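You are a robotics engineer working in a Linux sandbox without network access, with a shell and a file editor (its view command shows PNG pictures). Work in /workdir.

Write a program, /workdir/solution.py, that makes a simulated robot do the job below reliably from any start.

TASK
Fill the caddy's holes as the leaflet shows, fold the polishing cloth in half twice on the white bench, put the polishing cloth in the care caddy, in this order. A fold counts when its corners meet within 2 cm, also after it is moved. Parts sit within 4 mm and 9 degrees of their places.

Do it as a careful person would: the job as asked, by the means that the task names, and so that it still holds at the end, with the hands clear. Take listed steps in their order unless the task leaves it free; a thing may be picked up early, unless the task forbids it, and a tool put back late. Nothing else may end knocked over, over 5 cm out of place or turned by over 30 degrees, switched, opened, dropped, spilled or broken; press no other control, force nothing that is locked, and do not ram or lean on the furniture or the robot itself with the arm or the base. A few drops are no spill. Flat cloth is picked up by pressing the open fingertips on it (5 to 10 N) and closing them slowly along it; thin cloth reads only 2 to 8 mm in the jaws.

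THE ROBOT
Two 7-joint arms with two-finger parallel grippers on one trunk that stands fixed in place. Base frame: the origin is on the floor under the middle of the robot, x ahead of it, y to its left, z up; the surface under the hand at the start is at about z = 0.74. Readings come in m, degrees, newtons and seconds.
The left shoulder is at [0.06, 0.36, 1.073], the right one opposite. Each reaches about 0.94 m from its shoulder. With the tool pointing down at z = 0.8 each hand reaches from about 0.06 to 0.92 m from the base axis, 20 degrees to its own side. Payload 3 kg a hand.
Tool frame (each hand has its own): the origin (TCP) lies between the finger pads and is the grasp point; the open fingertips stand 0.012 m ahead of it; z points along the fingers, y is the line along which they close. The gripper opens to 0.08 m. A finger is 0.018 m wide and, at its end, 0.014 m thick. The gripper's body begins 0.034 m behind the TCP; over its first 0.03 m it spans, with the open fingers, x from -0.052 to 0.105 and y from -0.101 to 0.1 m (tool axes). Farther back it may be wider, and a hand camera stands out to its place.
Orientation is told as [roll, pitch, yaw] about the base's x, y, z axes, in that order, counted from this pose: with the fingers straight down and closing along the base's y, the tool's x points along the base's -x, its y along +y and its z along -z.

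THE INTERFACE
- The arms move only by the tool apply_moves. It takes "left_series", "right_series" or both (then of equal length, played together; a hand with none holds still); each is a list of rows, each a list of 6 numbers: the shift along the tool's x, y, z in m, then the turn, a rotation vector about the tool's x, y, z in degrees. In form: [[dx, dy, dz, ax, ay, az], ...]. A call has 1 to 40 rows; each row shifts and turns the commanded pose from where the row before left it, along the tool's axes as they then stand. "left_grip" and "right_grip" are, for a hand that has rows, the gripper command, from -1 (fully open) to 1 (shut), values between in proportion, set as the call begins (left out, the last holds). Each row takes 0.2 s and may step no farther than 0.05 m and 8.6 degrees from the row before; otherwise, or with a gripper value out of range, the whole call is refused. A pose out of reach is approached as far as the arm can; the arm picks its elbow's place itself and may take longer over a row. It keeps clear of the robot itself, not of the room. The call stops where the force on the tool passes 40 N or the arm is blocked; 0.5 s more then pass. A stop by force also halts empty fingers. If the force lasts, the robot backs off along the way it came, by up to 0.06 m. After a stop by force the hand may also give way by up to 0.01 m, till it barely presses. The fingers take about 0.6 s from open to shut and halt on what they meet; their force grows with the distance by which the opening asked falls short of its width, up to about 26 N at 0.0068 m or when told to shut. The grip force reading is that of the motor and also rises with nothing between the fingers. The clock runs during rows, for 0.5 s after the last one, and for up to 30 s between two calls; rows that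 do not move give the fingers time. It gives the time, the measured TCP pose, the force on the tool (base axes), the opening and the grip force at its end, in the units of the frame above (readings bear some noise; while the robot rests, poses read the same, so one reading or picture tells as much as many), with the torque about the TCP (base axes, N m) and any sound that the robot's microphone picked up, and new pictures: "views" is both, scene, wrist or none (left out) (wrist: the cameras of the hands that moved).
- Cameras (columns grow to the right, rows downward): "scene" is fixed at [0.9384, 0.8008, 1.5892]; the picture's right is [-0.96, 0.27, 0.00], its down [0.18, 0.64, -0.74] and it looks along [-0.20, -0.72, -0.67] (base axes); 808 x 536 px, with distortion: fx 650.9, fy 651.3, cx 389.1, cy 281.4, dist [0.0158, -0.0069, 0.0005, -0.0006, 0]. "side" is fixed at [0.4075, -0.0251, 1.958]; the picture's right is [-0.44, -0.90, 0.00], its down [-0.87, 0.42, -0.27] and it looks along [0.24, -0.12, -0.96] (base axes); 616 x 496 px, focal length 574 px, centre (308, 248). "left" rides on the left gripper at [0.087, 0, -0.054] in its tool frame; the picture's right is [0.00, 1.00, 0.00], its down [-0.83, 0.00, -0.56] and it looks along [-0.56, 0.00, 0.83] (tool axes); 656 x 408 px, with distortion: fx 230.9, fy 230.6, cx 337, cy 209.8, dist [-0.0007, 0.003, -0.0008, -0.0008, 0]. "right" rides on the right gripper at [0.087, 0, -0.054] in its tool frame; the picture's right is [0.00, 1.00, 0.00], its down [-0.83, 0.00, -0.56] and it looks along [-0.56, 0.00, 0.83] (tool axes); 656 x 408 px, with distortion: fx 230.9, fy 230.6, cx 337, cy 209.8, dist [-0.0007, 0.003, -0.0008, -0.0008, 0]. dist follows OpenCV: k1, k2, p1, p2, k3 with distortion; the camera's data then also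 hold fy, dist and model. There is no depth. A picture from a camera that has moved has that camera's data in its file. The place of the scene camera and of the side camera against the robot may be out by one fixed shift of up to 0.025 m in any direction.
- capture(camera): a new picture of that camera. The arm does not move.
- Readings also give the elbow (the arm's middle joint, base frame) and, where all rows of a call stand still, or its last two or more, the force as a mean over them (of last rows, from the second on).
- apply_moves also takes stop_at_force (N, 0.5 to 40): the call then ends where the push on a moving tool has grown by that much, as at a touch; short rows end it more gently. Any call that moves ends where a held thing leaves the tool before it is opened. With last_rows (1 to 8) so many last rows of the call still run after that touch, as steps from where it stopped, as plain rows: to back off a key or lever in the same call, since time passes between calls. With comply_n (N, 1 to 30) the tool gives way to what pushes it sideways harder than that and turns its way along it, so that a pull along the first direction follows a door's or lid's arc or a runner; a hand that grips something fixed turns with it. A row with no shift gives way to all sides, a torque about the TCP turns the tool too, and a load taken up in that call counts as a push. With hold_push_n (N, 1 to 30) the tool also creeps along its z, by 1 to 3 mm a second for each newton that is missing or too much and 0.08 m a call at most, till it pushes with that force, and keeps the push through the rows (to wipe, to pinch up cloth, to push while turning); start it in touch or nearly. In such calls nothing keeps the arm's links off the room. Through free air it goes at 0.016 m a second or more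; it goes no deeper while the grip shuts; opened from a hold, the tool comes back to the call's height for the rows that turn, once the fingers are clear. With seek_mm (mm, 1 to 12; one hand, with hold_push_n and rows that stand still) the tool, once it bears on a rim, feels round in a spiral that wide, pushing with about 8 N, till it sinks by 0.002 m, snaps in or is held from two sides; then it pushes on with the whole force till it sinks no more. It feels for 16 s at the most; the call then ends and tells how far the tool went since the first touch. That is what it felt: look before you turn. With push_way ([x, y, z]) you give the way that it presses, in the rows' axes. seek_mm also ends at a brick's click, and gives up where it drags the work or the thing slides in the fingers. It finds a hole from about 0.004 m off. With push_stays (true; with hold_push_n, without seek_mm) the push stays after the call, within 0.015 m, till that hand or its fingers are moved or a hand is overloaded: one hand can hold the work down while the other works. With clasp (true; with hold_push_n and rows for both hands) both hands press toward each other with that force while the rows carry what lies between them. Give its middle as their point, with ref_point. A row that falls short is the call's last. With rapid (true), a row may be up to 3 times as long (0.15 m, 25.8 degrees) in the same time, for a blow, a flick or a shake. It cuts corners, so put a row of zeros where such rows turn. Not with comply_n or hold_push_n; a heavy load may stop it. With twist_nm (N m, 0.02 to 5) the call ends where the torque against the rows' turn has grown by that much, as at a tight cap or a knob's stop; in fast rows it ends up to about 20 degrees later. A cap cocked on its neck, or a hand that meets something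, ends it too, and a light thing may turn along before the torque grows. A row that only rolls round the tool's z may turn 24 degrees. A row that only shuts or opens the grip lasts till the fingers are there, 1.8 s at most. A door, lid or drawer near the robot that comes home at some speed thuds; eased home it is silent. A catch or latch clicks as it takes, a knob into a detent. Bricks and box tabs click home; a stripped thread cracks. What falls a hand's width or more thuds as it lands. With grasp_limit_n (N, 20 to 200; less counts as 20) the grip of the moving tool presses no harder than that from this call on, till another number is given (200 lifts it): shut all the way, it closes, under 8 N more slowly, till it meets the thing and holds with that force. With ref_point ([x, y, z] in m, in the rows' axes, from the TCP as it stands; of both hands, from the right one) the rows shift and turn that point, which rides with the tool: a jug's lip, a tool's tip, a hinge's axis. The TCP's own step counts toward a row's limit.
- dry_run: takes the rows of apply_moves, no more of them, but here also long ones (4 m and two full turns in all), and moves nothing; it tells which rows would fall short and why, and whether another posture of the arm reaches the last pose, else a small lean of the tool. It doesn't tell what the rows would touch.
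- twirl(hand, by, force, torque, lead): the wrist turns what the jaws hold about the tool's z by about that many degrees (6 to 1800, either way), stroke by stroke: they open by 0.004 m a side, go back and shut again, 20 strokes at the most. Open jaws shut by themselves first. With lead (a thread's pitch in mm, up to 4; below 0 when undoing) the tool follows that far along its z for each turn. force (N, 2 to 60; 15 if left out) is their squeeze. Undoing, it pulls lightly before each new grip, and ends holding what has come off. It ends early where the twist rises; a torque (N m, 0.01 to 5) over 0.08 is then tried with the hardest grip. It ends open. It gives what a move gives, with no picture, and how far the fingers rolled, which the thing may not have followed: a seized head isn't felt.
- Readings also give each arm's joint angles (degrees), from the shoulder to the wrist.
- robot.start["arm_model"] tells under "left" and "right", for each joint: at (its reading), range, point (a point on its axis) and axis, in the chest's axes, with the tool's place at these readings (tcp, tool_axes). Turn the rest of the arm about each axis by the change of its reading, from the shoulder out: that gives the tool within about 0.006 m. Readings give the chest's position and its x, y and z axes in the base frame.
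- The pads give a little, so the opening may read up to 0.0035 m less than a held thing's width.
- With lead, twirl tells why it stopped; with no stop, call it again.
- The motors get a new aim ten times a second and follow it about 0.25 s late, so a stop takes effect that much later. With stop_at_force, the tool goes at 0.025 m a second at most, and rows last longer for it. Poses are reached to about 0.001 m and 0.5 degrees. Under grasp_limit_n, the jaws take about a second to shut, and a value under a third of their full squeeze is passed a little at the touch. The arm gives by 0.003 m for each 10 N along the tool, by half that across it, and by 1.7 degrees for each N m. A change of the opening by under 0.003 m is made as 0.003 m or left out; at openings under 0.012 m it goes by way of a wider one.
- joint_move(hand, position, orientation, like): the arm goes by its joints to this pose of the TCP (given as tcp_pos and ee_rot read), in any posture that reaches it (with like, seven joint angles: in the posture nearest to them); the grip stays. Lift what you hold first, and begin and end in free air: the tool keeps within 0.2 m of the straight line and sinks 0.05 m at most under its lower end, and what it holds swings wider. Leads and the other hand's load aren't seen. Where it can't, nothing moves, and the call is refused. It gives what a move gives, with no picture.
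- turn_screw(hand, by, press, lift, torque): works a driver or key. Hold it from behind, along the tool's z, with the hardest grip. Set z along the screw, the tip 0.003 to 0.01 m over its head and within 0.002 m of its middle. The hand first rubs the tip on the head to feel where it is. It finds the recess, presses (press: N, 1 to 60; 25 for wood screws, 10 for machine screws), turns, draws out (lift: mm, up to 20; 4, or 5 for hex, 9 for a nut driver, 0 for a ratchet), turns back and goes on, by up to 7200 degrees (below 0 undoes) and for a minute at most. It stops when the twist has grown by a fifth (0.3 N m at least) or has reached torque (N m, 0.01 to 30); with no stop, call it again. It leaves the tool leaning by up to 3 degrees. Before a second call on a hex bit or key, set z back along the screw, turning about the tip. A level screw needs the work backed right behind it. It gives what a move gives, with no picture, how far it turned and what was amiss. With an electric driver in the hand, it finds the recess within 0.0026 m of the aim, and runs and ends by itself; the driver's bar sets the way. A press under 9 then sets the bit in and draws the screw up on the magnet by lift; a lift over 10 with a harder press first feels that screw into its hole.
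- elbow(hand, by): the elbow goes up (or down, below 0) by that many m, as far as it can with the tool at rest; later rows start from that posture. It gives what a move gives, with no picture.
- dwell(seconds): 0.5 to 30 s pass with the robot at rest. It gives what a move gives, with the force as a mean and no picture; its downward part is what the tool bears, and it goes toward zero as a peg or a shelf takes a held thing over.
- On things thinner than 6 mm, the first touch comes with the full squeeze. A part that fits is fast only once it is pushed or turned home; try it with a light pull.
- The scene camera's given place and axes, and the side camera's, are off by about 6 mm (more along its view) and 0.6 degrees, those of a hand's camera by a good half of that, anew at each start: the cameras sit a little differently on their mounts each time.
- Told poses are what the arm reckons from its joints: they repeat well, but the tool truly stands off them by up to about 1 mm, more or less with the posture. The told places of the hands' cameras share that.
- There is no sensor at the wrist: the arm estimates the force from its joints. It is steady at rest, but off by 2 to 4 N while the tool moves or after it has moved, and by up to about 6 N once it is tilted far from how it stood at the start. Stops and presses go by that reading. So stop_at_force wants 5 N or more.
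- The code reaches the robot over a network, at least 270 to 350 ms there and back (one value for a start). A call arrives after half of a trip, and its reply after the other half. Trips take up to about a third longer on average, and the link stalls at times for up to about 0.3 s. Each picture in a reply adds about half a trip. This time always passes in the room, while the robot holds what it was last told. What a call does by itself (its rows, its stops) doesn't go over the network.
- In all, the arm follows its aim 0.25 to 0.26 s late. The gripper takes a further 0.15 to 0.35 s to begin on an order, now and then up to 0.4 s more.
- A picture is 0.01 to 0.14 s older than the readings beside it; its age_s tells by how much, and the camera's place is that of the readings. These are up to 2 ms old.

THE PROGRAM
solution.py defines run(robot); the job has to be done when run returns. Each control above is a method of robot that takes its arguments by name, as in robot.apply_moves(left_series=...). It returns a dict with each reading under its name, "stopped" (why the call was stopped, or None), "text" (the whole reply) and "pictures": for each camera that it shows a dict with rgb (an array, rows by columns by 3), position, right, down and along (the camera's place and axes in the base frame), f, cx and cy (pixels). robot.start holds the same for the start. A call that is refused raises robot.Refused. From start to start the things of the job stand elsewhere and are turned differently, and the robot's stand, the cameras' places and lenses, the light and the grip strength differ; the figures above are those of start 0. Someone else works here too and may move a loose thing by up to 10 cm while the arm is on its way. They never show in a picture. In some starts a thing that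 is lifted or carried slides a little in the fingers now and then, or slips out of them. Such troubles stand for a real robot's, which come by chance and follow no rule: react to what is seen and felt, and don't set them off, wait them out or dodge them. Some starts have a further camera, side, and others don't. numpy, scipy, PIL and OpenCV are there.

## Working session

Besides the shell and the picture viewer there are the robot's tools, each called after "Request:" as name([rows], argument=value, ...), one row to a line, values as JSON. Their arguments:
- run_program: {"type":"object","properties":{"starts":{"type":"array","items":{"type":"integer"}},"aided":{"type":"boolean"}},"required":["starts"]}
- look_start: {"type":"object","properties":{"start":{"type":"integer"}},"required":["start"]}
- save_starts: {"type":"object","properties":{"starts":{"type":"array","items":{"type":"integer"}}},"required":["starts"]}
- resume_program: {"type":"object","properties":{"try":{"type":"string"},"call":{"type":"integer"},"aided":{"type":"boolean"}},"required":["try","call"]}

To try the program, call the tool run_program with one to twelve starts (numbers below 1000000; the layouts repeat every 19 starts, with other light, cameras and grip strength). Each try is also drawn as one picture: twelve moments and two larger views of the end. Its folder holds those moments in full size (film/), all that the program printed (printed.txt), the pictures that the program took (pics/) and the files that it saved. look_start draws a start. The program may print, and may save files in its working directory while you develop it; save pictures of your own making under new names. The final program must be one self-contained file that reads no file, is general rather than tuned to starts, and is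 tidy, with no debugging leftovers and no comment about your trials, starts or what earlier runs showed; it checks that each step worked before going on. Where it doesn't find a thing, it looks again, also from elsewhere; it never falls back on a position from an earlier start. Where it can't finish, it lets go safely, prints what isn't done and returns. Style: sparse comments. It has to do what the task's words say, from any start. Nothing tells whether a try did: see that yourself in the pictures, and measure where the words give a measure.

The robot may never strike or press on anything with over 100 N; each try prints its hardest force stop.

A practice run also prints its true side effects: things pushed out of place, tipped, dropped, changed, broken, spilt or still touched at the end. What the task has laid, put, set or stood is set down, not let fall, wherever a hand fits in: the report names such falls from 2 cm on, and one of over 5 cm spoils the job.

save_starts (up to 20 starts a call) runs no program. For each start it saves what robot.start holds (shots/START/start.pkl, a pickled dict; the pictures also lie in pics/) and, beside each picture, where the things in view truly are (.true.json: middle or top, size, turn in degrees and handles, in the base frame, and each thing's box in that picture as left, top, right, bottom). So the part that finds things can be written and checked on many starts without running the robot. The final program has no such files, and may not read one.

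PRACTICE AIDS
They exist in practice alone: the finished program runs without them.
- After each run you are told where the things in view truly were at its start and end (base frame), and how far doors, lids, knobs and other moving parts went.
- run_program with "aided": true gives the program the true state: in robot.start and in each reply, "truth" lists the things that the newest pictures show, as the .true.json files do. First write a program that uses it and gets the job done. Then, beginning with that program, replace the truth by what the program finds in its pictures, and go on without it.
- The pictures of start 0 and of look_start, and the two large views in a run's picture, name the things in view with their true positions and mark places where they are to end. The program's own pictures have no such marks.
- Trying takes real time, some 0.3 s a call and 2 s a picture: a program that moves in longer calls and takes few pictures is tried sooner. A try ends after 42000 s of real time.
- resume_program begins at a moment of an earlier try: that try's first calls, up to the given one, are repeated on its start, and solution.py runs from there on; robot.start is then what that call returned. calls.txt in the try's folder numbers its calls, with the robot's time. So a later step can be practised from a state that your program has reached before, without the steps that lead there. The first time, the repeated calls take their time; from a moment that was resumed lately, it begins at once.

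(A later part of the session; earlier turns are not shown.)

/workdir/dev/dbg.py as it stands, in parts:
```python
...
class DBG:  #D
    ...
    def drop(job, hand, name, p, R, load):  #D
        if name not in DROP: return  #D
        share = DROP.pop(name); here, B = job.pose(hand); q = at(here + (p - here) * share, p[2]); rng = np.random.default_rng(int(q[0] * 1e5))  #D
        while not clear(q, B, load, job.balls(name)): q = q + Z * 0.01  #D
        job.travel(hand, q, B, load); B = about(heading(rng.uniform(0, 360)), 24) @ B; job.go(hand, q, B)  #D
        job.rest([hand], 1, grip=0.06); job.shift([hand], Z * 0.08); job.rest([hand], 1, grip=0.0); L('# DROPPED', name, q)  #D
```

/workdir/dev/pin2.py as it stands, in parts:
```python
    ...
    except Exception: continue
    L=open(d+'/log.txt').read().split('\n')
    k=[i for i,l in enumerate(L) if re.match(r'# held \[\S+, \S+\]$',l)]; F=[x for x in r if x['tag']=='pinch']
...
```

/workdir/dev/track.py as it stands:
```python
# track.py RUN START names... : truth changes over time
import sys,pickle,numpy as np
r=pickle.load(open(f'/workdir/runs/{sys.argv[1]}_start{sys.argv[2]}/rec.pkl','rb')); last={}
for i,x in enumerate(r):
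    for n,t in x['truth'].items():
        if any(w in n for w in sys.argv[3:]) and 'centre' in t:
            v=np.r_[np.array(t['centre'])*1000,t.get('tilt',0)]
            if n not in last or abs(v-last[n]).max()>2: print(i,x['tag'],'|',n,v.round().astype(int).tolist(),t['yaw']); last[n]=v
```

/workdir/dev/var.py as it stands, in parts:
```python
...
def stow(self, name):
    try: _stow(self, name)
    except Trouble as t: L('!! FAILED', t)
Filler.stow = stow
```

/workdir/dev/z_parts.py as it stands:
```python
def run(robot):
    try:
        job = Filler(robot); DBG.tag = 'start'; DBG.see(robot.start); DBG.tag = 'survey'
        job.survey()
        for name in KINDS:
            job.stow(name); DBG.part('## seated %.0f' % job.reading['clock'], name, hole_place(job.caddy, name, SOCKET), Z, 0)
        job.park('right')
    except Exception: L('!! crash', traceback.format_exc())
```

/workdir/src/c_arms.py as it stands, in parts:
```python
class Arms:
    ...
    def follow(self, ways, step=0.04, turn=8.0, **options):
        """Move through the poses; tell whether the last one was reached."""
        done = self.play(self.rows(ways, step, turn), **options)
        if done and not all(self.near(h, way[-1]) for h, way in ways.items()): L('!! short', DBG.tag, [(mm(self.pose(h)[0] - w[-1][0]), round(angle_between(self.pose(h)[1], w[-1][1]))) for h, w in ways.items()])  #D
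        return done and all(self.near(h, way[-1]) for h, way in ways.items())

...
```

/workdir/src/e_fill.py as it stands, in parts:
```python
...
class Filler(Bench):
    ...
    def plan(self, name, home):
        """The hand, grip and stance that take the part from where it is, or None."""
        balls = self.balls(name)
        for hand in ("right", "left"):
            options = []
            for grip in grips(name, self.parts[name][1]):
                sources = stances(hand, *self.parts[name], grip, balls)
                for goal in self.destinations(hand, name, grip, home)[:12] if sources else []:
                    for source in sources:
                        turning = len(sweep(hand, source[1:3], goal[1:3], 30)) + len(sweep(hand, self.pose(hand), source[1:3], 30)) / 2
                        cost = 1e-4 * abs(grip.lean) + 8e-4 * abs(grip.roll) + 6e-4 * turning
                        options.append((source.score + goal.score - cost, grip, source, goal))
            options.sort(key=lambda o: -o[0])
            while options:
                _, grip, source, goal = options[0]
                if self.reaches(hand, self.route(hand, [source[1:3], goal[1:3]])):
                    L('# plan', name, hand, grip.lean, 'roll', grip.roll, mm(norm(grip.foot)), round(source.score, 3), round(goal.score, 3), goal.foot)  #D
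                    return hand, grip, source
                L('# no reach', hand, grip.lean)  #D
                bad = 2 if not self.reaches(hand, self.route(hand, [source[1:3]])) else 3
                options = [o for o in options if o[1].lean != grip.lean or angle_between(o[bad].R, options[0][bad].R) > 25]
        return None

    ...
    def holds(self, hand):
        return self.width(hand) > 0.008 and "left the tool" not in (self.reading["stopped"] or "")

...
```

Request:
run_program(starts=[1140,1141,1142,1143,1144,1145,1147,1150,1153,1154,1155,1156], aided=true)

```text
start 1140: the program crashed; ended at 656 s after 209 calls; force stops 0; side effects: none; picture: runs/029_start1140/film.png
truly, at the start (base frame, m): care caddy middle [0.638, -0.278, 0.758], turned -7.0 degrees; polish bottle middle [0.828, -0.116, 0.798], turned 39.0 degrees; oil bottle middle [0.828, -0.026, 0.791], turned 158.0 degrees; yellow wax crayon middle [0.697, -0.075, 0.776], turned 56.0 degrees; touch-up marker middle [0.55, -0.072, 0.794], turned -99.0 degrees; red wax crayon middle [0.752, -0.045, 0.776], turned -83.0 degrees; stencil brush middle [0.633, -0.085, 0.797], turned -99.0 degrees; polishing cloth middle [0.68, 0.175, 0.74], its own corners [[0.505, 0.311, 0.741], [0.543, 0.012, 0.741], [0.845, 0.044, 0.741], [0.807, 0.343, 0.741]], 100% lying open; white bench top [0.81, -0.015, 0.74], turned -90.0 degrees; care caddy top [0.635, -0.307, 0.746], turned -7.0 degrees; marker holder middle [0.571, -0.075, 0.75], turned -99.0 degrees
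truly, at the end (base frame, m): care caddy middle [0.638, -0.278, 0.758], turned -7.0 degrees; polish bottle middle [0.551, -0.166, 0.806], turned 12.0 degrees; oil bottle middle [0.606, -0.171, 0.799], turned -87.0 degrees; yellow wax crayon middle [0.756, -0.188, 0.784], turned -136.0 degrees; touch-up marker middle [0.648, -0.176, 0.796], turned -63.0 degrees; red wax crayon middle [0.719, -0.183, 0.784], turned -62.0 degrees; stencil brush middle [0.743, -0.259, 0.769], turned 148.0 degrees; polishing cloth middle [0.68, 0.175, 0.74], its own corners [[0.505, 0.311, 0.741], [0.543, 0.012, 0.741], [0.845, 0.044, 0.741], [0.807, 0.343, 0.741]], 100% lying open; white bench top [0.81, -0.015, 0.74], turned -90.0 degrees; care caddy top [0.635, -0.307, 0.746], turned -7.0 degrees; marker holder middle [0.571, -0.075, 0.75], turned -99.0 degrees
Traceback (most recent call last):
  File "solution.py", line 1517, in run
    step()
    ~~~~^^
  File "solution.py", line 1217, in fill
    self.seated.remove(name)
    ~~~~~~~~~~~~~~~~~~^^^^^^
ValueError: list.remove(x): x not in list

start 1141: the program crashed; ended at 492 s after 146 calls; force stops 0; side effects: none; picture: runs/029_start1141/film.png
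truly, at the start (base frame, m): care caddy middle [0.578, -0.295, 0.758], turned -93.0 degrees; polish bottle middle [0.764, -0.227, 0.798], turned 81.0 degrees; oil bottle middle [0.773, -0.065, 0.791], turned -161.0 degrees; yellow wax crayon middle [0.415, -0.097, 0.776], turned 7.0 degrees; touch-up marker middle [0.584, -0.1, 0.794], turned -78.0 degrees; red wax crayon middle [0.666, -0.023, 0.776], turned 59.0 degrees; stencil brush middle [0.666, -0.082, 0.797], turned -78.0 degrees; polishing cloth middle [0.609, 0.206, 0.74], its own corners [[0.468, 0.377, 0.741], [0.439, 0.077, 0.741], [0.741, 0.042, 0.741], [0.769, 0.342, 0.741]], 100% lying open; white bench top [0.71, -0.015, 0.74], turned -90.0 degrees; care caddy top [0.548, -0.294, 0.746], turned -93.0 degrees; marker holder middle [0.604, -0.096, 0.75], turned -78.0 degrees
truly, at the end (base frame, m): care caddy middle [0.578, -0.295, 0.758], turned -93.0 degrees; polish bottle middle [0.687, -0.202, 0.806], turned 55.0 degrees; oil bottle middle [0.606, -0.311, 0.763], turned -175.0 degrees; yellow wax crayon middle [0.674, -0.409, 0.784], turned -32.0 degrees; touch-up marker middle [0.681, -0.299, 0.796], turned -97.0 degrees; red wax crayon middle [0.583, -0.14, 0.75], turned -102.0 degrees; stencil brush middle [0.678, -0.334, 0.799], turned -101.0 degrees; polishing cloth middle [0.609, 0.206, 0.74], its own corners [[0.468, 0.377, 0.741], [0.439, 0.077, 0.741], [0.741, 0.042, 0.741], [0.769, 0.342, 0.741]], 100% lying open; white bench top [0.71, -0.015, 0.74], turned -90.0 degrees; care caddy top [0.549, -0.294, 0.746], turned -93.0 degrees; marker holder middle [0.604, -0.095, 0.75], turned -78.0 degrees; leg foot middle [0.75, 0.62, 0.773], turned -90.0 degrees; care kit leaflet middle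 [0.934, -0.019, 0.873], turned -94.0 degrees; leg foot middle [0.75, 0.71, 0.773], turned -90.0 degrees
Traceback (most recent call last):
  File "solution.py", line 1517, in run
    step()
    ~~~~^^
  File "solution.py", line 1217, in fill
    self.seated.remove(name)
    ~~~~~~~~~~~~~~~~~~^^^^^^
ValueError: list.remove(x): x not in list

start 1142: the program crashed; ended at 1198 s after 336 calls; force stops 1, the hardest at 40 N; side effects: none; picture: runs/029_start1142/film.png
truly, at the start (base frame, m): care caddy middle [0.567, -0.26, 0.758], turned -89.0 degrees; polish bottle middle [0.743, -0.12, 0.798], turned 4.0 degrees; oil bottle middle [0.769, -0.23, 0.791], turned -113.0 degrees; yellow wax crayon middle [0.679, -0.069, 0.776], turned 134.0 degrees; touch-up marker middle [0.481, -0.066, 0.794], turned -85.0 degrees; red wax crayon middle [0.474, -0.003, 0.776], turned -168.0 degrees; stencil brush middle [0.565, -0.058, 0.797], turned -85.0 degrees; polishing cloth middle [0.579, 0.198, 0.74], its own corners [[0.429, 0.361, 0.741], [0.417, 0.059, 0.741], [0.72, 0.041, 0.741], [0.732, 0.343, 0.741]], 100% lying open; white bench top [0.71, -0.015, 0.74], turned -90.0 degrees; care caddy top [0.537, -0.26, 0.746], turned -89.0 degrees; marker holder middle [0.502, -0.064, 0.75], turned -85.0 degrees
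truly, at the end (base frame, m): care caddy middle [0.567, -0.259, 0.758], turned -90.0 degrees; polish bottle middle [0.668, -0.158, 0.806], turned -17.0 degrees; oil bottle middle [0.789, -0.252, 0.757], turned 147.0 degrees; yellow wax crayon middle [0.599, -0.288, 0.756], turned -159.0 degrees; touch-up marker middle [0.669, -0.256, 0.796], turned 108.0 degrees; red wax crayon middle [0.671, -0.327, 0.784], turned 164.0 degrees; stencil brush middle [0.671, -0.291, 0.799], turned 156.0 degrees; polishing cloth middle [0.579, 0.197, 0.74], its own corners [[0.428, 0.36, 0.741], [0.419, 0.057, 0.741], [0.72, 0.041, 0.741], [0.732, 0.343, 0.741]], 100% lying open; white bench top [0.71, -0.015, 0.74], turned -90.0 degrees; care caddy top [0.538, -0.259, 0.746], turned -90.0 degrees; marker holder middle [0.502, -0.064, 0.75], turned -85.0 degrees; leg foot middle [0.75, 0.62, 0.773], turned -90.0 degrees; leg foot middle [0.75, 0.71, 0.773], turned -90.0 degrees
Traceback (most recent call last):
  File "solution.py", line 1517, in run
    step()
    ~~~~^^
  File "solution.py", line 1217, in fill
    self.seated.remove(name)
    ~~~~~~~~~~~~~~~~~~^^^^^^
ValueError: list.remove(x): x not in list

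start 1143: the program ran to its end; ended at 650 s after 212 calls; force stops 0; side effects: none; picture: runs/029_start1143/film.png
truly, at the start (base frame, m): care caddy middle [0.673, -0.27, 0.758], turned -90.0 degrees; polish bottle middle [0.735, -0.087, 0.798], turned 60.0 degrees; oil bottle middle [0.805, -0.095, 0.791], turned 52.0 degrees; yellow wax crayon middle [0.765, 0.021, 0.776], turned -28.0 degrees; touch-up marker middle [0.569, -0.063, 0.794], turned -78.0 degrees; red wax crayon middle [0.45, 0.027, 0.776], turned -152.0 degrees; stencil brush middle [0.652, -0.046, 0.797], turned -78.0 degrees; polishing cloth middle [0.628, 0.252, 0.74], its own corners [[0.484, 0.421, 0.741], [0.461, 0.119, 0.741], [0.763, 0.09, 0.741], [0.786, 0.391, 0.741]], 100% lying open; white bench top [0.76, 0.035, 0.74], turned -90.0 degrees; care caddy top [0.643, -0.27, 0.746], turned -90.0 degrees; marker holder middle [0.59, -0.059, 0.75], turned -78.0 degrees; care kit leaflet middle [0.954, -0.003, 0.873], turned -91.0 degrees
truly, at the end (base frame, m): care caddy middle [0.673, -0.27, 0.758], turned -90.0 degrees; polish bottle middle [0.774, -0.17, 0.806], turned 43.0 degrees; oil bottle middle [0.777, -0.225, 0.799], turned 103.0 degrees; yellow wax crayon middle [0.776, -0.377, 0.784], turned -18.0 degrees; touch-up marker middle [0.776, -0.268, 0.796], turned 116.0 degrees; red wax crayon middle [0.776, -0.341, 0.784], turned -109.0 degrees; stencil brush middle [0.777, -0.303, 0.799], turned 135.0 degrees; polishing cloth middle [0.628, 0.252, 0.74], its own corners [[0.484, 0.421, 0.741], [0.461, 0.119, 0.741], [0.763, 0.09, 0.741], [0.786, 0.391, 0.741]], 100% lying open; white bench top [0.76, 0.035, 0.74], turned -90.0 degrees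; care caddy top [0.643, -0.27, 0.746], turned -90.0 degrees

start 1144: the program ran to its end; ended at 871 s after 257 calls; force stops 0; side effects: none; picture: runs/029_start1144/film.png
truly, at the start (base frame, m): care caddy middle [0.667, -0.408, 0.758], turned -79.0 degrees; polish bottle middle [0.797, -0.17, 0.798], turned 131.0 degrees; oil bottle middle [0.729, -0.186, 0.791], turned -92.0 degrees; yellow wax crayon middle [0.49, -0.123, 0.776], turned 145.0 degrees; touch-up marker middle [0.587, -0.194, 0.794], turned -100.0 degrees; red wax crayon middle [0.573, -0.129, 0.776], turned -161.0 degrees; stencil brush middle [0.67, -0.209, 0.797], turned -100.0 degrees; polishing cloth middle [0.68, 0.073, 0.74], its own corners [[0.531, 0.237, 0.741], [0.517, -0.065, 0.741], [0.82, -0.084, 0.741], [0.833, 0.217, 0.741]], 100% lying open; white bench top [0.81, -0.115, 0.74], turned -90.0 degrees; care caddy top [0.638, -0.414, 0.746], turned -79.0 degrees; marker holder middle [0.608, -0.198, 0.75], turned -100.0 degrees
truly, at the end (base frame, m): care caddy middle [0.667, -0.408, 0.758], turned -79.0 degrees; polish bottle middle [0.747, -0.292, 0.806], turned 115.0 degrees; oil bottle middle [0.758, -0.345, 0.799], turned -66.0 degrees; yellow wax crayon middle [0.787, -0.495, 0.784], turned -10.0 degrees; touch-up marker middle [0.766, -0.386, 0.796], turned -22.0 degrees; red wax crayon middle [0.781, -0.456, 0.784], turned -39.0 degrees; stencil brush middle [0.774, -0.423, 0.799], turned -90.0 degrees; polishing cloth middle [0.679, 0.072, 0.74], its own corners [[0.528, 0.232, 0.741], [0.519, -0.066, 0.741], [0.82, -0.085, 0.741], [0.832, 0.218, 0.741]], 100% lying open; white bench top [0.81, -0.115, 0.74], turned -90.0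 degrees; care caddy top [0.638, -0.414, 0.746], turned -79.0 degrees; marker holder middle [0.608, -0.198, 0.75], turned -100.0 degrees; leg foot middle [0.85, 0.52, 0.773], turned -90.0 degrees

start 1145: the program crashed; ended at 1235 s after 334 calls; force stops 0; side effects: none; picture: runs/029_start1145/film.png
truly, at the start (base frame, m): care caddy middle [0.618, -0.276, 0.758], turned -90.0 degrees; polish bottle middle [0.761, -0.083, 0.798], turned 133.0 degrees; oil bottle middle [0.808, -0.174, 0.791], turned 85.0 degrees; yellow wax crayon middle [0.691, -0.034, 0.776], turned 66.0 degrees; touch-up marker middle [0.55, -0.062, 0.794], turned -104.0 degrees; red wax crayon middle [0.674, 0.017, 0.777], turned 117.0 degrees; stencil brush middle [0.632, -0.082, 0.797], turned -104.0 degrees; polishing cloth middle [0.676, 0.149, 0.74], its own corners [[0.51, 0.296, 0.741], [0.529, -0.006, 0.741], [0.832, 0.007, 0.741], [0.813, 0.309, 0.741]], 100% lying open; white bench top [0.81, -0.015, 0.74], turned -90.0 degrees; care caddy top [0.588, -0.277, 0.746], turned -90.0 degrees; marker holder middle [0.57, -0.067, 0.75], turned -104.0 degrees
truly, at the end (base frame, m): care caddy middle [0.618, -0.276, 0.758], turned -90.0 degrees; polish bottle middle [0.722, -0.177, 0.806], turned 107.0 degrees; oil bottle middle [0.607, -0.299, 0.763], turned -157.0 degrees; yellow wax crayon middle [0.72, -0.383, 0.784], turned 108.0 degrees; touch-up marker middle [0.72, -0.274, 0.796], turned -127.0 degrees; red wax crayon middle [0.694, -0.119, 0.75], turned 93.0 degrees; stencil brush middle [0.664, -0.333, 0.753], turned -165.0 degrees; polishing cloth middle [0.675, 0.149, 0.74], its own corners [[0.508, 0.295, 0.741], [0.528, -0.002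, 0.741], [0.831, 0.007, 0.741], [0.812, 0.309, 0.741]], 100% lying open; white bench top [0.81, -0.015, 0.74], turned -90.0 degrees; care caddy top [0.589, -0.277, 0.746], turned -90.0 degrees; marker holder middle [0.57, -0.067, 0.75], turned -104.0 degrees; care kit leaflet middle [0.992, -0.067, 0.873], turned -91.0 degrees
Traceback (most recent call last):
  File "solution.py", line 1517, in run
    step()
    ~~~~^^
  File "solution.py", line 1217, in fill
    self.seated.remove(name)
    ~~~~~~~~~~~~~~~~~~^^^^^^
ValueError: list.remove(x): x not in list

start 1147: the program crashed; ended at 1362 s after 404 calls; force stops 0; side effects: none; picture: runs/029_start1147/film.png
truly, at the start (base frame, m): care caddy middle [0.661, -0.372, 0.758], turned 84.0 degrees; polish bottle middle [0.88, -0.255, 0.798], turned 144.0 degrees; oil bottle middle [0.804, -0.138, 0.791], turned 165.0 degrees; yellow wax crayon middle [0.605, -0.071, 0.776], turned -74.0 degrees; touch-up marker middle [0.578, -0.158, 0.794], turned -96.0 degrees; red wax crayon middle [0.504, -0.078, 0.776], turned 168.0 degrees; stencil brush middle [0.662, -0.166, 0.797], turned -96.0 degrees; polishing cloth middle [0.691, 0.116, 0.74], its own corners [[0.513, 0.248, 0.741], [0.558, -0.05, 0.741], [0.859, -0.012, 0.741], [0.814, 0.287, 0.741]], 100% lying open; white bench top [0.81, -0.065, 0.74], turned -90.0 degrees; care caddy top [0.69, -0.375, 0.746], turned 84.0 degrees; marker holder middle [0.599, -0.16, 0.75], turned -96.0 degrees
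truly, at the end (base frame, m): care caddy middle [0.661, -0.372, 0.758], turned 84.0 degrees; polish bottle middle [0.547, -0.459, 0.806], turned -162.0 degrees; oil bottle middle [0.554, -0.405, 0.799], turned 114.0 degrees; yellow wax crayon middle [0.57, -0.252, 0.784], turned -59.0 degrees; touch-up marker middle [0.559, -0.362, 0.796], turned 140.0 degrees; red wax crayon middle [0.617, -0.167, 0.75], turned -95.0 degrees; stencil brush middle [0.562, -0.327, 0.799], turned -17.0 degrees; polishing cloth middle [0.691, 0.116, 0.74], its own corners [[0.513, 0.248, 0.741], [0.558, -0.05, 0.741], [0.859, -0.012, 0.741], [0.814, 0.287, 0.741]], 100% lying open; white bench top [0.81, -0.065, 0.74], turned -90.0 degrees; care caddy top [0.69, -0.375, 0.746], turned 84.0 degrees; marker holder middle [0.602, -0.123, 0.75], turned -92.0 degrees
Traceback (most recent call last):
  File "solution.py", line 1517, in run
    step()
    ~~~~^^
  File "solution.py", line 1217, in fill
    self.seated.remove(name)
    ~~~~~~~~~~~~~~~~~~^^^^^^
ValueError: list.remove(x): x not in list

start 1150: the program crashed; ended at 866 s after 235 calls; force stops 0; side effects: none; picture: runs/029_start1150/film.png
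truly, at the start (base frame, m): care caddy middle [0.532, -0.333, 0.758], turned -84.0 degrees; polish bottle middle [0.748, -0.244, 0.798], turned -166.0 degrees; oil bottle middle [0.597, -0.123, 0.791], turned 7.0 degrees; yellow wax crayon middle [0.667, -0.088, 0.776], turned -113.0 degrees; touch-up marker middle [0.444, -0.118, 0.794], turned -108.0 degrees; red wax crayon middle [0.745, -0.127, 0.776], turned -141.0 degrees; stencil brush middle [0.524, -0.144, 0.797], turned -108.0 degrees; polishing cloth middle [0.576, 0.099, 0.74], its own corners [[0.41, 0.246, 0.741], [0.429, -0.056, 0.741], [0.732, -0.043, 0.741], [0.713, 0.259, 0.741]], 100% lying open; white bench top [0.71, -0.065, 0.74], turned -90.0 degrees; care caddy top [0.503, -0.337, 0.746], turned -84.0 degrees; marker holder middle [0.464, -0.124, 0.75], turned -108.0 degrees
truly, at the end (base frame, m): care caddy middle [0.532, -0.333, 0.758], turned -84.0 degrees; polish bottle middle [0.625, -0.224, 0.806], turned 168.0 degrees; oil bottle middle [0.55, -0.336, 0.763], turned 118.0 degrees; yellow wax crayon middle [0.646, -0.43, 0.784], turned -13.0 degrees; touch-up marker middle [0.633, -0.321, 0.796], turned 139.0 degrees; red wax crayon middle [0.643, -0.39, 0.784], turned -153.0 degrees; stencil brush middle [0.637, -0.355, 0.799], turned -42.0 degrees; polishing cloth middle [0.576, 0.099, 0.74], its own corners [[0.41, 0.246, 0.741], [0.429, -0.056, 0.741], [0.732, -0.043, 0.741], [0.713, 0.259, 0.741]], 100% lying open; white bench top [0.71, -0.065, 0.74], turned -90.0 degrees; care caddy top [0.503, -0.337, 0.746], turned -84.0 degrees; marker holder middle [0.464, -0.124, 0.75], turned -108.0 degrees; leg foot middle [0.75, 0.57, 0.773], turned -90.0 degrees; leg foot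 middle [0.75, 0.66, 0.773], turned -90.0 degrees; leg tube middle [0.7, 0.742, 0.784], turned -90.0 degrees; foot holder middle [0.795, 0.615, 0.751], turned -90.0 degrees; leg foot middle [0.84, 0.57, 0.773], turned -90.0 degrees
Traceback (most recent call last):
  File "solution.py", line 1517, in run
    step()
    ~~~~^^
  File "solution.py", line 1217, in fill
    self.seated.remove(name)
    ~~~~~~~~~~~~~~~~~~^^^^^^
ValueError: list.remove(x): x not in list

start 1153: the program crashed; ended at 1424 s after 365 calls; force stops 0; side effects: none; picture: runs/029_start1153/film.png
truly, at the start (base frame, m): care caddy middle [0.63, -0.242, 0.758], turned -93.0 degrees; polish bottle middle [0.787, -0.046, 0.798], turned -41.0 degrees; oil bottle middle [0.858, -0.123, 0.791], turned -174.0 degrees; yellow wax crayon middle [0.681, 0.02, 0.776], turned -178.0 degrees; touch-up marker middle [0.619, -0.036, 0.794], turned -99.0 degrees; red wax crayon middle [0.511, -0.043, 0.776], turned 3.0 degrees; stencil brush middle [0.702, -0.049, 0.797], turned -99.0 degrees; polishing cloth middle [0.669, 0.25, 0.74], its own corners [[0.543, 0.432, 0.741], [0.489, 0.135, 0.741], [0.787, 0.075, 0.741], [0.84, 0.372, 0.741]], 100% lying open; white bench top [0.81, 0.035, 0.74], turned -90.0 degrees; care caddy top [0.601, -0.24, 0.746], turned -93.0 degrees; marker holder middle [0.64, -0.04, 0.75], turned -99.0 degrees
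truly, at the end (base frame, m): care caddy middle [0.63, -0.242, 0.758], turned -93.0 degrees; polish bottle middle [0.737, -0.148, 0.806], turned -67.0 degrees; oil bottle middle [0.598, -0.252, 0.762], turned 2.0 degrees; yellow wax crayon middle [0.728, -0.354, 0.784], turned -169.0 degrees; touch-up marker middle [0.733, -0.243, 0.796], turned -120.0 degrees; red wax crayon middle [0.73, -0.315, 0.784], turned 55.0 degrees; stencil brush middle [0.65, 0.119, 0.748], turned -30.0 degrees; polishing cloth middle [0.669, 0.25, 0.74], its own corners [[0.543, 0.432, 0.741], [0.489, 0.135, 0.741], [0.787, 0.075, 0.741], [0.84, 0.372, 0.741]], 100% lying open; white bench top [0.81, 0.035, 0.74], turned -90.0 degrees; care caddy top [0.601, -0.24, 0.746], turned -93.0 degrees; marker holder middle [0.64, -0.038, 0.75], turned -99.0 degrees; care kit leaflet middle [1.02, -0.032, 0.873], turned -83.0 degrees
Traceback (most recent call last):
  File "solution.py", line 1517, in run
    step()
    ~~~~^^
  File "solution.py", line 1217, in fill
    self.seated.remove(name)
    ~~~~~~~~~~~~~~~~~~^^^^^^
ValueError: list.remove(x): x not in list

start 1154: the program crashed; ended at 609 s after 190 calls; force stops 0; side effects: none; picture: runs/029_start1154/film.png
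truly, at the start (base frame, m): care caddy middle [0.636, -0.254, 0.758], turned -95.0 degrees; polish bottle middle [0.824, -0.193, 0.798], turned -179.0 degrees; oil bottle middle [0.699, -0.065, 0.791], turned -149.0 degrees; yellow wax crayon middle [0.592, 0.023, 0.777], turned 25.0 degrees; touch-up marker middle [0.546, -0.069, 0.794], turned -80.0 degrees; red wax crayon middle [0.841, -0.065, 0.776], turned 27.0 degrees; stencil brush middle [0.629, -0.055, 0.797], turned -80.0 degrees; polishing cloth middle [0.676, 0.149, 0.74], its own corners [[0.51, 0.296, 0.741], [0.529, -0.006, 0.741], [0.832, 0.007, 0.741], [0.813, 0.309, 0.741]], 100% lying open; white bench top [0.81, -0.015, 0.74], turned -90.0 degrees; care caddy top [0.607, -0.252, 0.746], turned -95.0 degrees; marker holder middle [0.567, -0.066, 0.75], turned -80.0 degrees; care kit leaflet middle [0.993, 0.015, 0.873], turned -95.0 degrees
truly, at the end (base frame, m): care caddy middle [0.637, -0.255, 0.758], turned -95.0 degrees; polish bottle middle [0.749, -0.165, 0.806], turned 124.0 degrees; oil bottle middle [0.694, -0.168, 0.773], turned -27.0 degrees; yellow wax crayon middle [0.729, -0.37, 0.784], turned -110.0 degrees; touch-up marker middle [0.737, -0.259, 0.785], turned -157.0 degrees; red wax crayon middle [0.733, -0.333, 0.784], turned 108.0 degrees; stencil brush middle [0.737, -0.298, 0.799], turned -164.0 degrees; polishing cloth middle [0.675, 0.149, 0.74], its own corners [[0.51, 0.296, 0.741], [0.53, -0.006, 0.741], [0.828, 0.008, 0.741], [0.813, 0.308, 0.741]], 100% lying open; white bench top [0.81, -0.015, 0.74], turned -90.0 degrees; care caddy top [0.607, -0.252, 0.746], turned -95.0 degrees; marker holder middle [0.567, -0.066, 0.75], turned -80.0 degrees
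Traceback (most recent call last):
  File "solution.py", line 1517, in run
    step()
    ~~~~^^
  File "solution.py", line 1217, in fill
    self.seated.remove(name)
    ~~~~~~~~~~~~~~~~~~^^^^^^
ValueError: list.remove(x): x not in list

start 1155: the program crashed; ended at 1065 s after 354 calls; force stops 0; side effects: none; picture: runs/029_start1155/film.png
truly, at the start (base frame, m): care caddy middle [0.543, -0.198, 0.758], turned -91.0 degrees; polish bottle middle [0.727, -0.121, 0.798], turned 41.0 degrees; oil bottle middle [0.698, 0.069, 0.791], turned -158.0 degrees; yellow wax crayon middle [0.565, 0.069, 0.776], turned 110.0 degrees; touch-up marker middle [0.552, -0.02, 0.794], turned -94.0 degrees; red wax crayon middle [0.462, 0.052, 0.776], turned 53.0 degrees; stencil brush middle [0.636, -0.026, 0.797], turned -94.0 degrees; polishing cloth middle [0.576, 0.249, 0.74], its own corners [[0.41, 0.396, 0.741], [0.429, 0.094, 0.741], [0.732, 0.107, 0.741], [0.714, 0.409, 0.741]], 100% lying open; white bench top [0.71, 0.085, 0.74], turned -90.0 degrees; care caddy top [0.513, -0.198, 0.746], turned -91.0 degrees; marker holder middle [0.573, -0.022, 0.75], turned -94.0 degrees; care kit leaflet middle [0.899, 0.011, 0.873], turned -89.0 degrees
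truly, at the end (base frame, m): care caddy middle [0.543, -0.198, 0.758], turned -91.0 degrees; polish bottle middle [0.645, -0.099, 0.806], turned 66.0 degrees; oil bottle middle [0.646, -0.156, 0.799], turned -102.0 degrees; yellow wax crayon middle [0.644, -0.307, 0.784], turned 86.0 degrees; touch-up marker middle [0.611, 0.211, 0.789], turned 85.0 degrees; red wax crayon middle [0.584, 0.211, 0.777], turned -112.0 degrees; stencil brush middle [0.645, -0.232, 0.799], turned 74.0 degrees; polishing cloth middle [0.576, 0.249, 0.74], its own corners [[0.41, 0.396, 0.741], [0.429, 0.094, 0.741], [0.732, 0.107, 0.741], [0.714, 0.409, 0.741]], 100% lying open; white bench top [0.71, 0.085, 0.74], turned -90.0 degrees; care caddy top [0.513, -0.197, 0.746], turned -91.0 degrees; marker holder middle [0.572, -0.022, 0.75], turned -94.0 degrees; care kit leaflet middle [0.901, 0.012, 0.873], turned -88.0 degrees; leg foot middle [0.75, 0.72, 0.773], turned -90.0 degrees
Traceback (most recent call last):
  File "solution.py", line 1517, in run
    step()
    ~~~~^^
  File "solution.py", line 1217, in fill
    self.seated.remove(name)
    ~~~~~~~~~~~~~~~~~~^^^^^^
ValueError: list.remove(x): x not in list

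start 1156: the program crashed; ended at 1365 s after 420 calls; force stops 0; side effects: care polish on the floor; picture: runs/029_start1156/film.png
truly, at the start (base frame, m): care caddy middle [0.69, -0.203, 0.758], turned 99.0 degrees; polish bottle middle [0.804, 0.055, 0.798], turned 53.0 degrees; oil bottle middle [0.88, 0.03, 0.791], turned -42.0 degrees; yellow wax crayon middle [0.777, -0.018, 0.776], turned 133.0 degrees; touch-up marker middle [0.6, 0.017, 0.794], turned -75.0 degrees; red wax crayon middle [0.738, 0.076, 0.776], turned 124.0 degrees; stencil brush middle [0.682, 0.038, 0.797], turned -75.0 degrees; polishing cloth middle [0.726, 0.249, 0.74], its own corners [[0.56, 0.396, 0.741], [0.579, 0.094, 0.741], [0.882, 0.107, 0.741], [0.863, 0.409, 0.741]], 100% lying open; white bench top [0.86, 0.085, 0.74], turned -90.0 degrees; care caddy top [0.719, -0.199, 0.746], turned 99.0 degrees; marker holder middle [0.621, 0.022, 0.75], turned -75.0 degrees
truly, at the end (base frame, m): care caddy middle [0.689, -0.203, 0.758], turned 99.0 degrees; polish bottle middle [0.555, -0.671, 0.021], turned -15.0 degrees; oil bottle middle [0.595, -0.261, 0.799], turned 110.0 degrees; yellow wax crayon middle [0.571, -0.112, 0.784], turned 107.0 degrees; touch-up marker middle [0.588, -0.221, 0.796], turned -124.0 degrees; red wax crayon middle [0.65, -0.167, 0.756], turned -5.0 degrees; stencil brush middle [0.583, -0.185, 0.799], turned -90.0 degrees; polishing cloth middle [0.726, 0.249, 0.74], its own corners [[0.56, 0.396, 0.741], [0.579, 0.094, 0.741], [0.882, 0.107, 0.741], [0.863, 0.409, 0.741]], 100% lying open; white bench top [0.86, 0.085, 0.74], turned -90.0 degrees; care caddy top [0.718, -0.199, 0.746], turned 99.0 degrees; marker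 holder middle [0.62, 0.024, 0.75], turned -74.0 degrees
Traceback (most recent call last):
  File "solution.py", line 1517, in run
    step()
    ~~~~^^
  File "solution.py", line 1217, in fill
    self.seated.remove(name)
    ~~~~~~~~~~~~~~~~~~^^^^^^
ValueError: list.remove(x): x not in list
```

```bash
cd /workdir; cat > dev/rec.py <<'E'
# rec.py RUN [starts]: story of each part
import sys,glob,re
for d in [f'/workdir/runs/{sys.argv[1]}_start{s}' for s in sys.argv[2:]] or sorted(glob.glob(f'/workdir/runs/{sys.argv[1]}_start*')):
    L=open(d+'/log.txt').read().split('\n'); print('==',d[-4:]); ev=[]; pend=None
    for i,l in enumerate(L):
        if l.startswith('# plan'):
            w=l.split(); k=w.index('roll'); z=float(l.rstrip(' ]').split()[-1]); pend='%s%s%s/%s/%d>%s'%(w[2][:2],'L' if w[k-2]=='left' else '',w[k-1],w[k+1],float(w[k+2]),'H' if z==.748 else 'S' if z==.74 else 'R')
        elif l.startswith('  hover') and pend: ev.append(pend); pend=None
        elif l.startswith('# hover'):
            q=float(l.split()[-1])
            if q<.3: ev.append('q%.2f'%q)
        elif l.startswith('  down') and '!!' in l: ev.append('stop')
        elif l.startswith('  down') and ' w 0.0 ' in l: ev.append('empty')
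        elif l.startswith('# nudge'): ev.append('PRESS' if 'True' in l else 'PUSH'); pend=None
        elif l.startswith('# DROPPED'): ev.append('D')
        elif 'left the tool' in l: ev.append('SLIP')
        elif l.startswith('# no reach'): ev.append('x')
        elif l.startswith('# probe') and ' 0 0 ' not in l: ev.append('p')
        elif l.startswith('!! short'): ev.append('short')
        elif l.startswith('# seated'):
            if len(ev)>1: print('  ',l.split()[3],' '.join(ev).replace('x x','xx').replace('x x','xx').replace('p p','pp').replace('p p','pp'))
            ev=[]
        elif l.startswith('!! FAILED'): ev.append(l[2:])
E
python dev/rec.py 029
```

```text
== 1140
   polish po24/0/113>H D po0/0/110>H
   marker ma-12/0/81>H D ma88/0/19>R ma58/0/80>H pp
   brush br12/0/78>H SLIP  FAILED no way was found to grip the brush
   red re0/0/51>H SLIP D re24/0/54>H
   yellow ye-12/0/52>H D ye-88/0/14>R short ye48/0/51>H pp
== 1141
   oil oi12/0/96>H D  FAILED the oil bottle was not found
   brush br-12/0/78>H D br48/0/77>H
   red re32/0/54>H D  FAILED no way was found to grip the red crayon
   yellow ye0/0/51>H D ye-78/9/51>H
== 1142
   oil oi12/0/96>H D  FAILED no way was found to grip the oil bottle
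   marker ma0/0/80>H D x ma58/0/80>H pp
   brush br-12/0/78>H D br-88/0/43>R stop br-70/0/77>H
   yellow ye12/0/52>H D PUSH PUSH PUSH PUSH PUSH PUSH PUSH PUSH PUSH PUSH PUSH PUSH PUSH  FAILED the yellow crayon could not be stowed
== 1143
   polish po0/0/110>H D short xx po-78/0/49>S po0/0/110>H
   marker ma12/0/81>H D ma58/0/80>H
   brush br12/0/78>H D br-78/0/61>S br12/0/78>H
   red re32/0/54>H D re-70/9/52>S re32/0/54>H
== 1144
   polish po12/0/111>H D x po75/0/110>H
   marker ma12/0/81>H D ma88/0/19>R ma-70/0/80>H
   red re-36/0/54>H D PRESS PUSH re-70/-9/44>S re32/0/54>H
   yellow ye0/0/51>H D ye-88/9/16>R ye-70/0/51>H
== 1145
   oil oi12/0/96>H D  FAILED the oil bottle was not found
   brush br-12/0/78>H D PUSH PUSH PUSH PUSH PUSH PUSH PUSH PUSH PUSH PUSH PUSH PUSH PUSH  FAILED the brush could not be stowed
   red re0/0/51>H D ye0/0/51>S D  FAILED no way was found to grip the red crayon
   yellow xx ye75/0/15>R xx ye75/0/15>R ye-78/0/51>H
== 1147
   polish po24/0/113>H D x po-88/0/110>H
   marker ma12/0/81>H D PUSH ma58/0/80>H pp
   brush br-12/0/78>H D br-70/0/62>H
   red re-36/0/54>H D PRESS PRESS PRESS PRESS short PRESS short PRESS short PRESS short PRESS short PRESS short PRESS short PRESS short PRESS PRESS  FAILED the red crayon could not be stowed
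== 1150
   oil oi-12/0/96>H D  FAILED the oil bottle was not found
   marker ma0/0/80>H D ma48/0/80>H stop stop ma48/0/80>H stop stop ma48/0/80>H stop stop ma48/0/80>H stop stop ma48/0/80>H stop stop ma48/0/80>H pp
   brush br12/0/78>H D br-78/0/77>H
   yellow ye0/0/51>H D ye-78/-9/51>H
== 1153
   oil oi32/0/98>H D  FAILED the oil bottle was not found
   brush br-12/0/78>H D br-78/0/77>H stop stop br-78/0/61>S stop stop br-78/0/61>S stop stop br-78/0/61>S stop stop br-78/0/61>S stop stop br-78/0/61>S stop stop br-78/0/61>S stop stop br-78/0/61>S stop stop br-78/0/61>S stop stop br-78/0/61>S stop stop br-78/0/61>S stop stop br-78/0/61>S stop stop br-78/0/61>S stop stop  FAILED the brush could not be stowed
   red re0/0/51>H D re-48/0/43>H p
   yellow ye0/0/51>H D br-78/0/61>S SLIP br58/0/44>R stop stop br58/0/44>R ye75/-9/17>R ye-78/0/51>H
== 1154
   oil oi-12/0/96>H D br-12/0/78>S short D  FAILED no way was found to grip the oil bottle
   marker ma0/0/80>H D PUSH x ma-78/0/80>H
   brush br-88/0/77>S br-70/0/77>H p
   yellow ye0/0/51>H D ye-78/9/44>H
== 1155
   polish po0/0/110>H D po75/-17/49>R xxxxx po58/17/70>H
   marker ma12/0/81>H D ma-78/0/57>S xxxxxx PRESS short xxxxxxxxxxxxxx  FAILED no way was found to grip the marker
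   brush br-12/0/78>H D br-70/0/62>H
   red re-36/0/54>H D re-78/9/51>S re32/0/54>H stop stop re32/0/54>H stop stop re32/0/54>H stop stop re32/0/54>H stop stop re32/0/54>H stop stop re32/0/54>H stop stop re32/0/54>H stop stop re32/0/54>H stop stop re32/0/54>H stop stop re32/0/54>H stop stop re32/0/54>H stop stop re32/0/54>H stop stop  FAILED the red crayon could not be stowed
== 1156
   polish po32/0/113>H D  FAILED the polish bottle was not found
   oil oi52/0/98>H SLIP x oi-48/0/98>H
   marker ma-12/0/81>H SLIP D ma-12/0/81>H pppppppppppppppppppp ma-12/0/81>H pp
   red re-36/0/54>H D PUSH PUSH PUSH PUSH PUSH PUSH PUSH PUSH PUSH PUSH PUSH PUSH PUSH  FAILED the red crayon could not be stowed
   yellow ye24/0/54>H D ye-88/0/51>R ye-78/0/51>H
```

```bash
cd /workdir; for a in "1142 yellow" "1145 brush" "1156 red" "1147 red"; do set -- $a; echo == $a; grep -E "^# nudge $2|^  nudge $2" runs/029_start$1/log.txt | sed -n 1,11p | sed 's/ J \[.*\]//' | cut -c1-170; python dev/track.py 029 $1 $2 | tail -n +3 | head -8; done
```

```text
== 1142 yellow
# nudge yellow crayon right [-37.1, -14.9, 0.0] [-54.8, -22.0, 0.0] False [ 0.5  -0.03 -0.87]
  nudge yellow crayon r [0.6262, -0.2794, 0.8461] [-0.2, -29.8, -2.6] F [-1.9, -0.3, 0.0] w 0.0 525.2  
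  nudge yellow crayon r [0.626, -0.2799, 0.7836] [0.2, -30.1, -3.3] F [-1.4, 1.0, -0.4] w 0.0 529.0 !! stopped in row 8 (right hand): the force on the tool changed by as 
  nudge yellow crayon r [0.6246, -0.2796, 0.8633] [0.1, -30.0, -3.2] F [0.2, -0.7, -1.4] w 0.0 530.6  
  nudge yellow crayon r [0.6249, -0.2798, 0.8636] [0.1, -30.0, -3.3] F [0.1, 0.3, -0.9] w 0.08 532.5  
# nudge yellow crayon right [-37.1, -15.1, 0.0] [-54.7, -22.2, 0.0] False [ 0.5  -0.03 -0.87]
  nudge yellow crayon r [0.6264, -0.2795, 0.8451] [0.0, -30.1, -2.7] F [-1.2, -1.1, -1.2] w 0.0 574.1  
  nudge yellow crayon r [0.6256, -0.2796, 0.7838] [0.0, -30.0, -2.7] F [-1.6, -0.2, 1.3] w 0.0 577.8 !! stopped in row 8 (right hand): the force on the tool changed by as
  nudge yellow crayon r [0.6266, -0.2801, 0.8635] [0.1, -29.7, -2.9] F [-1.1, -1.0, -0.4] w 0.0 579.6  
  nudge yellow crayon r [0.6263, -0.2791, 0.8638] [0.0, -29.8, -2.8] F [0.5, 0.3, 0.2] w 0.0798 581.2  
# nudge yellow crayon right [-37.1, -15.1, 0.0] [-54.7, -22.2, 0.0] False [ 0.5  -0.03 -0.87]
== 1145 brush
# nudge brush right [-19.2, -5.4, 0.0] [-26.9, -7.6, 0.0] False [ 0.25  0.07 -0.97]
  nudge brush r [0.6774, -0.3215, 0.8433] [0.1, -14.9, 15.7] F [-0.2, -2.2, -1.6] w 0.0 308.2  
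  nudge brush r [0.6774, -0.3207, 0.7865] [0.1, -14.9, 15.7] F [-0.1, -2.5, -1.7] w 0.0 311.7 !! stopped in row 7 (right hand): the force on the tool changed by as much a
  nudge brush r [0.6763, -0.3202, 0.8664] [0.1, -14.9, 15.7] F [0.0, -1.6, -3.2] w 0.0 313.4  
  nudge brush r [0.6764, -0.3203, 0.8669] [-0.3, -15.0, 15.9] F [0.5, -2.3, -3.4] w 0.0799 315.1  
# nudge brush right [-19.3, -5.4, 0.0] [-27.0, -7.6, 0.0] False [ 0.25  0.07 -0.97]
  nudge brush r [0.6774, -0.3206, 0.844] [0.0, 15.0, -164.4] F [0.6, -0.2, -2.7] w 0.0 353.0  
  nudge brush r [0.6769, -0.3196, 0.7863] [0.0, 14.9, -164.3] F [-2.6, -1.5, -0.8] w 0.0 356.6 !! stopped in row 8 (right hand): the force on the tool changed by as much 
  nudge brush r [0.6768, -0.3208, 0.8662] [-0.1, 14.9, -164.4] F [0.6, -1.9, -2.4] w 0.0 358.2  
  nudge brush r [0.677, -0.3208, 0.8663] [0.0, 15.0, -164.4] F [0.6, -1.9, -2.0] w 0.0799 359.9  
# nudge brush right [-19.3, -5.4, 0.0] [-27.0, -7.6, 0.0] False [ 0.48  0.14 -0.87]
== 1156 red
# nudge red crayon right [19.9, -2.0, 0.0] [38.8, -3.9, 0.0] False [-0.7   0.07 -0.71]
  nudge red crayon r [0.6242, -0.1585, 0.848] [0.4, 44.9, -5.6] F [0.6, -1.0, -0.2] w 0.0 549.4  
  nudge red crayon r [0.624, -0.1596, 0.7851] [0.4, 44.9, -5.6] F [1.9, -2.3, 1.8] w 0.0 553.1 !! stopped in row 8 (right hand): the force on the tool changed by as much 
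  nudge red crayon r [0.6241, -0.1589, 0.865] [0.4, 44.9, -5.6] F [1.0, -1.9, -0.3] w 0.0 554.7  
  nudge red crayon r [0.6244, -0.1589, 0.8654] [-0.1, 45.1, -6.0] F [2.2, -1.2, -0.9] w 0.08 556.4  
# nudge red crayon right [19.9, -2.0, 0.0] [38.8, -3.9, 0.0] False [-0.7   0.07 -0.71]
  nudge red crayon r [0.6247, -0.1598, 0.8478] [0.4, 44.9, -5.3] F [1.5, -0.5, 1.2] w 0.0 596.8  
  nudge red crayon r [0.6253, -0.1607, 0.7836] [0.2, 45.0, -5.4] F [2.8, -1.2, 0.6] w 0.0 600.6 !! stopped in row 9 (right hand): the force on the tool changed by as much
  nudge red crayon r [0.6243, -0.1594, 0.8634] [-0.3, 45.1, -5.7] F [3.6, 1.2, 1.3] w 0.0 602.3  
  nudge red crayon r [0.6243, -0.1596, 0.8634] [-0.3, 45.1, -5.7] F [3.0, -0.9, 1.9] w 0.0796 604.1  
# nudge red crayon right [19.9, -2.0, 0.0] [38.8, -3.9, 0.0] False [-0.47 -0.17 -0.87]
== 1147 red
# nudge red crayon right [6.5, 79.7, -0.0] [1.6, 19.9, -0.0] True [ 0.  0. -1.]
  nudge red crayon r [0.6104, -0.1849, 0.8571] [0.1, -0.1, 85.4] F [0.5, -1.2, 0.1] w 0.0 502.2  
  nudge red crayon r [0.6095, -0.1845, 0.7769] [0.1, -0.1, 85.4] F [0.1, -1.6, 1.3] w 0.0 506.2  
  nudge red crayon r [0.6094, -0.1843, 0.7728] [0.1, -0.1, 85.4] F [-0.7, -1.0, 1.2] w 0.0 508.1  
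  nudge red crayon r [0.6117, -0.1655, 0.7718] [0.1, -0.1, 85.3] F [-1.0, -5.4, 8.1] w 0.0 509.9  
  nudge red crayon r [0.6106, -0.1647, 0.8486] [0.1, -0.1, 85.4] F [-0.3, -0.9, -1.3] w 0.0 511.5  
  nudge red crayon r [0.6109, -0.1646, 0.8489] [0.1, -0.1, 85.4] F [-0.3, -0.8, -0.7] w 0.0799 513.3  
# nudge red crayon right [7.9, 79.6, -0.0] [2.0, 19.9, -0.0] True [ 0.  0. -1.]
  nudge red crayon r [0.61, -0.1834, 0.8562] [0.3, -0.1, 84.2] F [-1.2, -2.2, 1.4] w 0.0 553.8  
  nudge red crayon r [0.6104, -0.1834, 0.7768] [0.3, -0.1, 84.3] F [-1.4, -0.8, 1.1] w 0.0 557.9  
  nudge red crayon r [0.61, -0.1836, 0.772] [0.3, -0.1, 84.3] F [-0.1, -1.2, 1.5] w 0.0 559.7  
63 search red crayon | red wax crayon [616, -174, 750, 90] -95.0
69 search red crayon | red wax crayon [615, -186, 750, 90] -95.0
117 search red crayon | red wax crayon [617, -170, 750, 90] -95.0
123 search red crayon | red wax crayon [617, -177, 750, 90] -95.0
129 search red crayon | red wax crayon [617, -167, 750, 90] -95.0
```

```bash
cd /workdir; for a in "1150 marker" "1153 brush" "1155 red"; do set -- $a; echo == $a; grep -E "^  down $2.*!!" runs/029_start$1/log.txt | sed -n 1,2p | cut -c1-260; python dev/track.py 029 $1 $2 | tail -n 4; done; grep -h "locate oil" runs/029_start11{41,45,50,53}/log.txt | cut -c1-80
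```

```text
== 1150 marker
  down marker r [0.5383, -0.3857, 0.7681] [0.3, 41.8, 135.5] F [-0.2, -2.1, 2.5] w 0.0337 302.7 J [16, 27, -15, 137, -116, 27, -19] !! stopped in row 7 (right hand): the force on the tool changed by as much as was asked; the commanded pose now lies on the row'
  down marker r [0.538, -0.3864, 0.7676] [0.2, 41.7, 135.5] F [-1.1, -2.4, 0.9] w 0.0337 304.0 J [16, 27, -15, 137, -116, 26, -19] !! stopped in row 2 (right hand): the force on the tool changed by as much as was asked; the commanded pose now lies on the row's
0 start | marker holder [464, -124, 750, 0] -108.0
34 up marker | touch-up marker [561, -409, 755, 90] -161.0
77 carry marker | touch-up marker [617, -333, 856, 1] 140.0
78 up marker | touch-up marker [633, -320, 796, 0] 139.0
== 1153 brush
  down brush r [0.6397, -0.1911, 0.7862] [-0.3, -30.2, -29.2] F [0.1, 2.5, 3.1] w 0.0301 306.2 J [61, 45, -40, 125, 2, 2, 62] !! stopped in row 7 (right hand): the force on the tool changed by as much as was asked; the commanded pose now lies on the row's line
  down brush r [0.6397, -0.191, 0.7861] [-0.3, -30.2, -29.2] F [-1.3, 1.4, 3.8] w 0.03 307.6 J [61, 45, -40, 125, 2, 2, 61] !! stopped in row 3 (right hand): the force on the tool changed by as much as was asked; the commanded pose now lies on the row's line, 
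31 up brush | stencil brush [664, -205, 769, 108] 142.0
150 carry brush | stencil brush [641, -199, 753, 90] -133.0
166 carry brush | stencil brush [650, 120, 806, 90] -30.0
167 up brush | stencil brush [650, 119, 748, 90] -30.0
== 1155 red
  down red crayon r [0.5855, 0.212, 0.8508] [-0.6, -32.2, 102.9] F [-0.8, 0.3, -0.3] w 0.0348 694.8 J [25, 53, 25, 82, 16, 33, -77] !! stopped in row 4 (right hand): the force on the tool changed by as much as was asked; the commanded pose now lies on the row'
  down red crayon r [0.5854, 0.2111, 0.8509] [-0.6, -32.2, 102.9] F [-1.0, 0.2, 1.6] w 0.0348 696.2 J [25, 53, 25, 82, 16, 33, -77] !! stopped in row 3 (right hand): the force on the tool changed by as much as was asked; the commanded pose now lies on the row'
0 start | red wax crayon [462, 52, 776, 0] 53.0
66 up red crayon | red wax crayon [511, -159, 756, 90] 45.0
74 carry red crayon | red wax crayon [585, 211, 835, 1] -111.0
76 up red crayon | red wax crayon [584, 211, 777, 0] -112.0
# locate oil bottle ([-1.0, -2.3, 0.0], 0) 1.0 0.73
# locate oil bottle ([0.7, -1.9, -6.0], 0) 1.0 0.34
# locate oil bottle ([-0.4, -5.2, -6.0], 0) 1.0 0.39
# locate oil bottle ([0.5, -1.9, -6.0], 0) 1.0 0.33
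# locate oil bottle ([-0.5, -4.8, -6.0], 0) 1.0 0.39
# locate oil bottle ([-1.4, 0.2, 0.0], 0) 1.0 0.7
# locate oil bottle ([0.8, -1.5, -6.0], 0) 1.0 0.33
# locate oil bottle ([-0.7, 0.0, -6.0], 0) 1.0 0.4
# locate oil bottle ([0.4, -1.5, -6.0], 0) 1.0 0.33
# locate oil bottle ([-2.9, -0.1, -1.0], 0) 0.99 0.46
# locate oil bottle ([-0.2, 0.7, -0.7], 0) 1.0 0.37
# locate oil bottle ([0.1, -0.4, 0.0], 0) 1.0 0.71
# locate oil bottle ([-2.7, 1.2, 3.9], 90) -0.24 0.44
# locate oil bottle ([-2.2, 1.1, 3.8], 90) -0.21 0.47
# locate oil bottle ([-1.4, 0.3, 1.2], 90) 0.0 0.42
# locate oil bottle ([-1.3, 0.1, 1.3], 90) 0.0 0.43
# locate oil bottle ([-1.7, 1.0, 4.3], 90) -0.18 0.47
# locate oil bottle ([-0.4, 1.2, 0.2], 90) 0.0 0.41
# locate oil bottle ([-2.1, 0.1, 0.0], 0) 1.0 0.75
# locate oil bottle ([-0.6, -0.9, -6.0], 0) 1.0 0.36
# locate oil bottle ([-2.0, 1.4, -6.0], 0) 1.0 0.42
# locate oil bottle ([-0.6, -1.0, -6.0], 0) 1.0 0.36
# locate oil bottle ([-1.8, 1.2, -6.0], 0) 1.0 0.42
```

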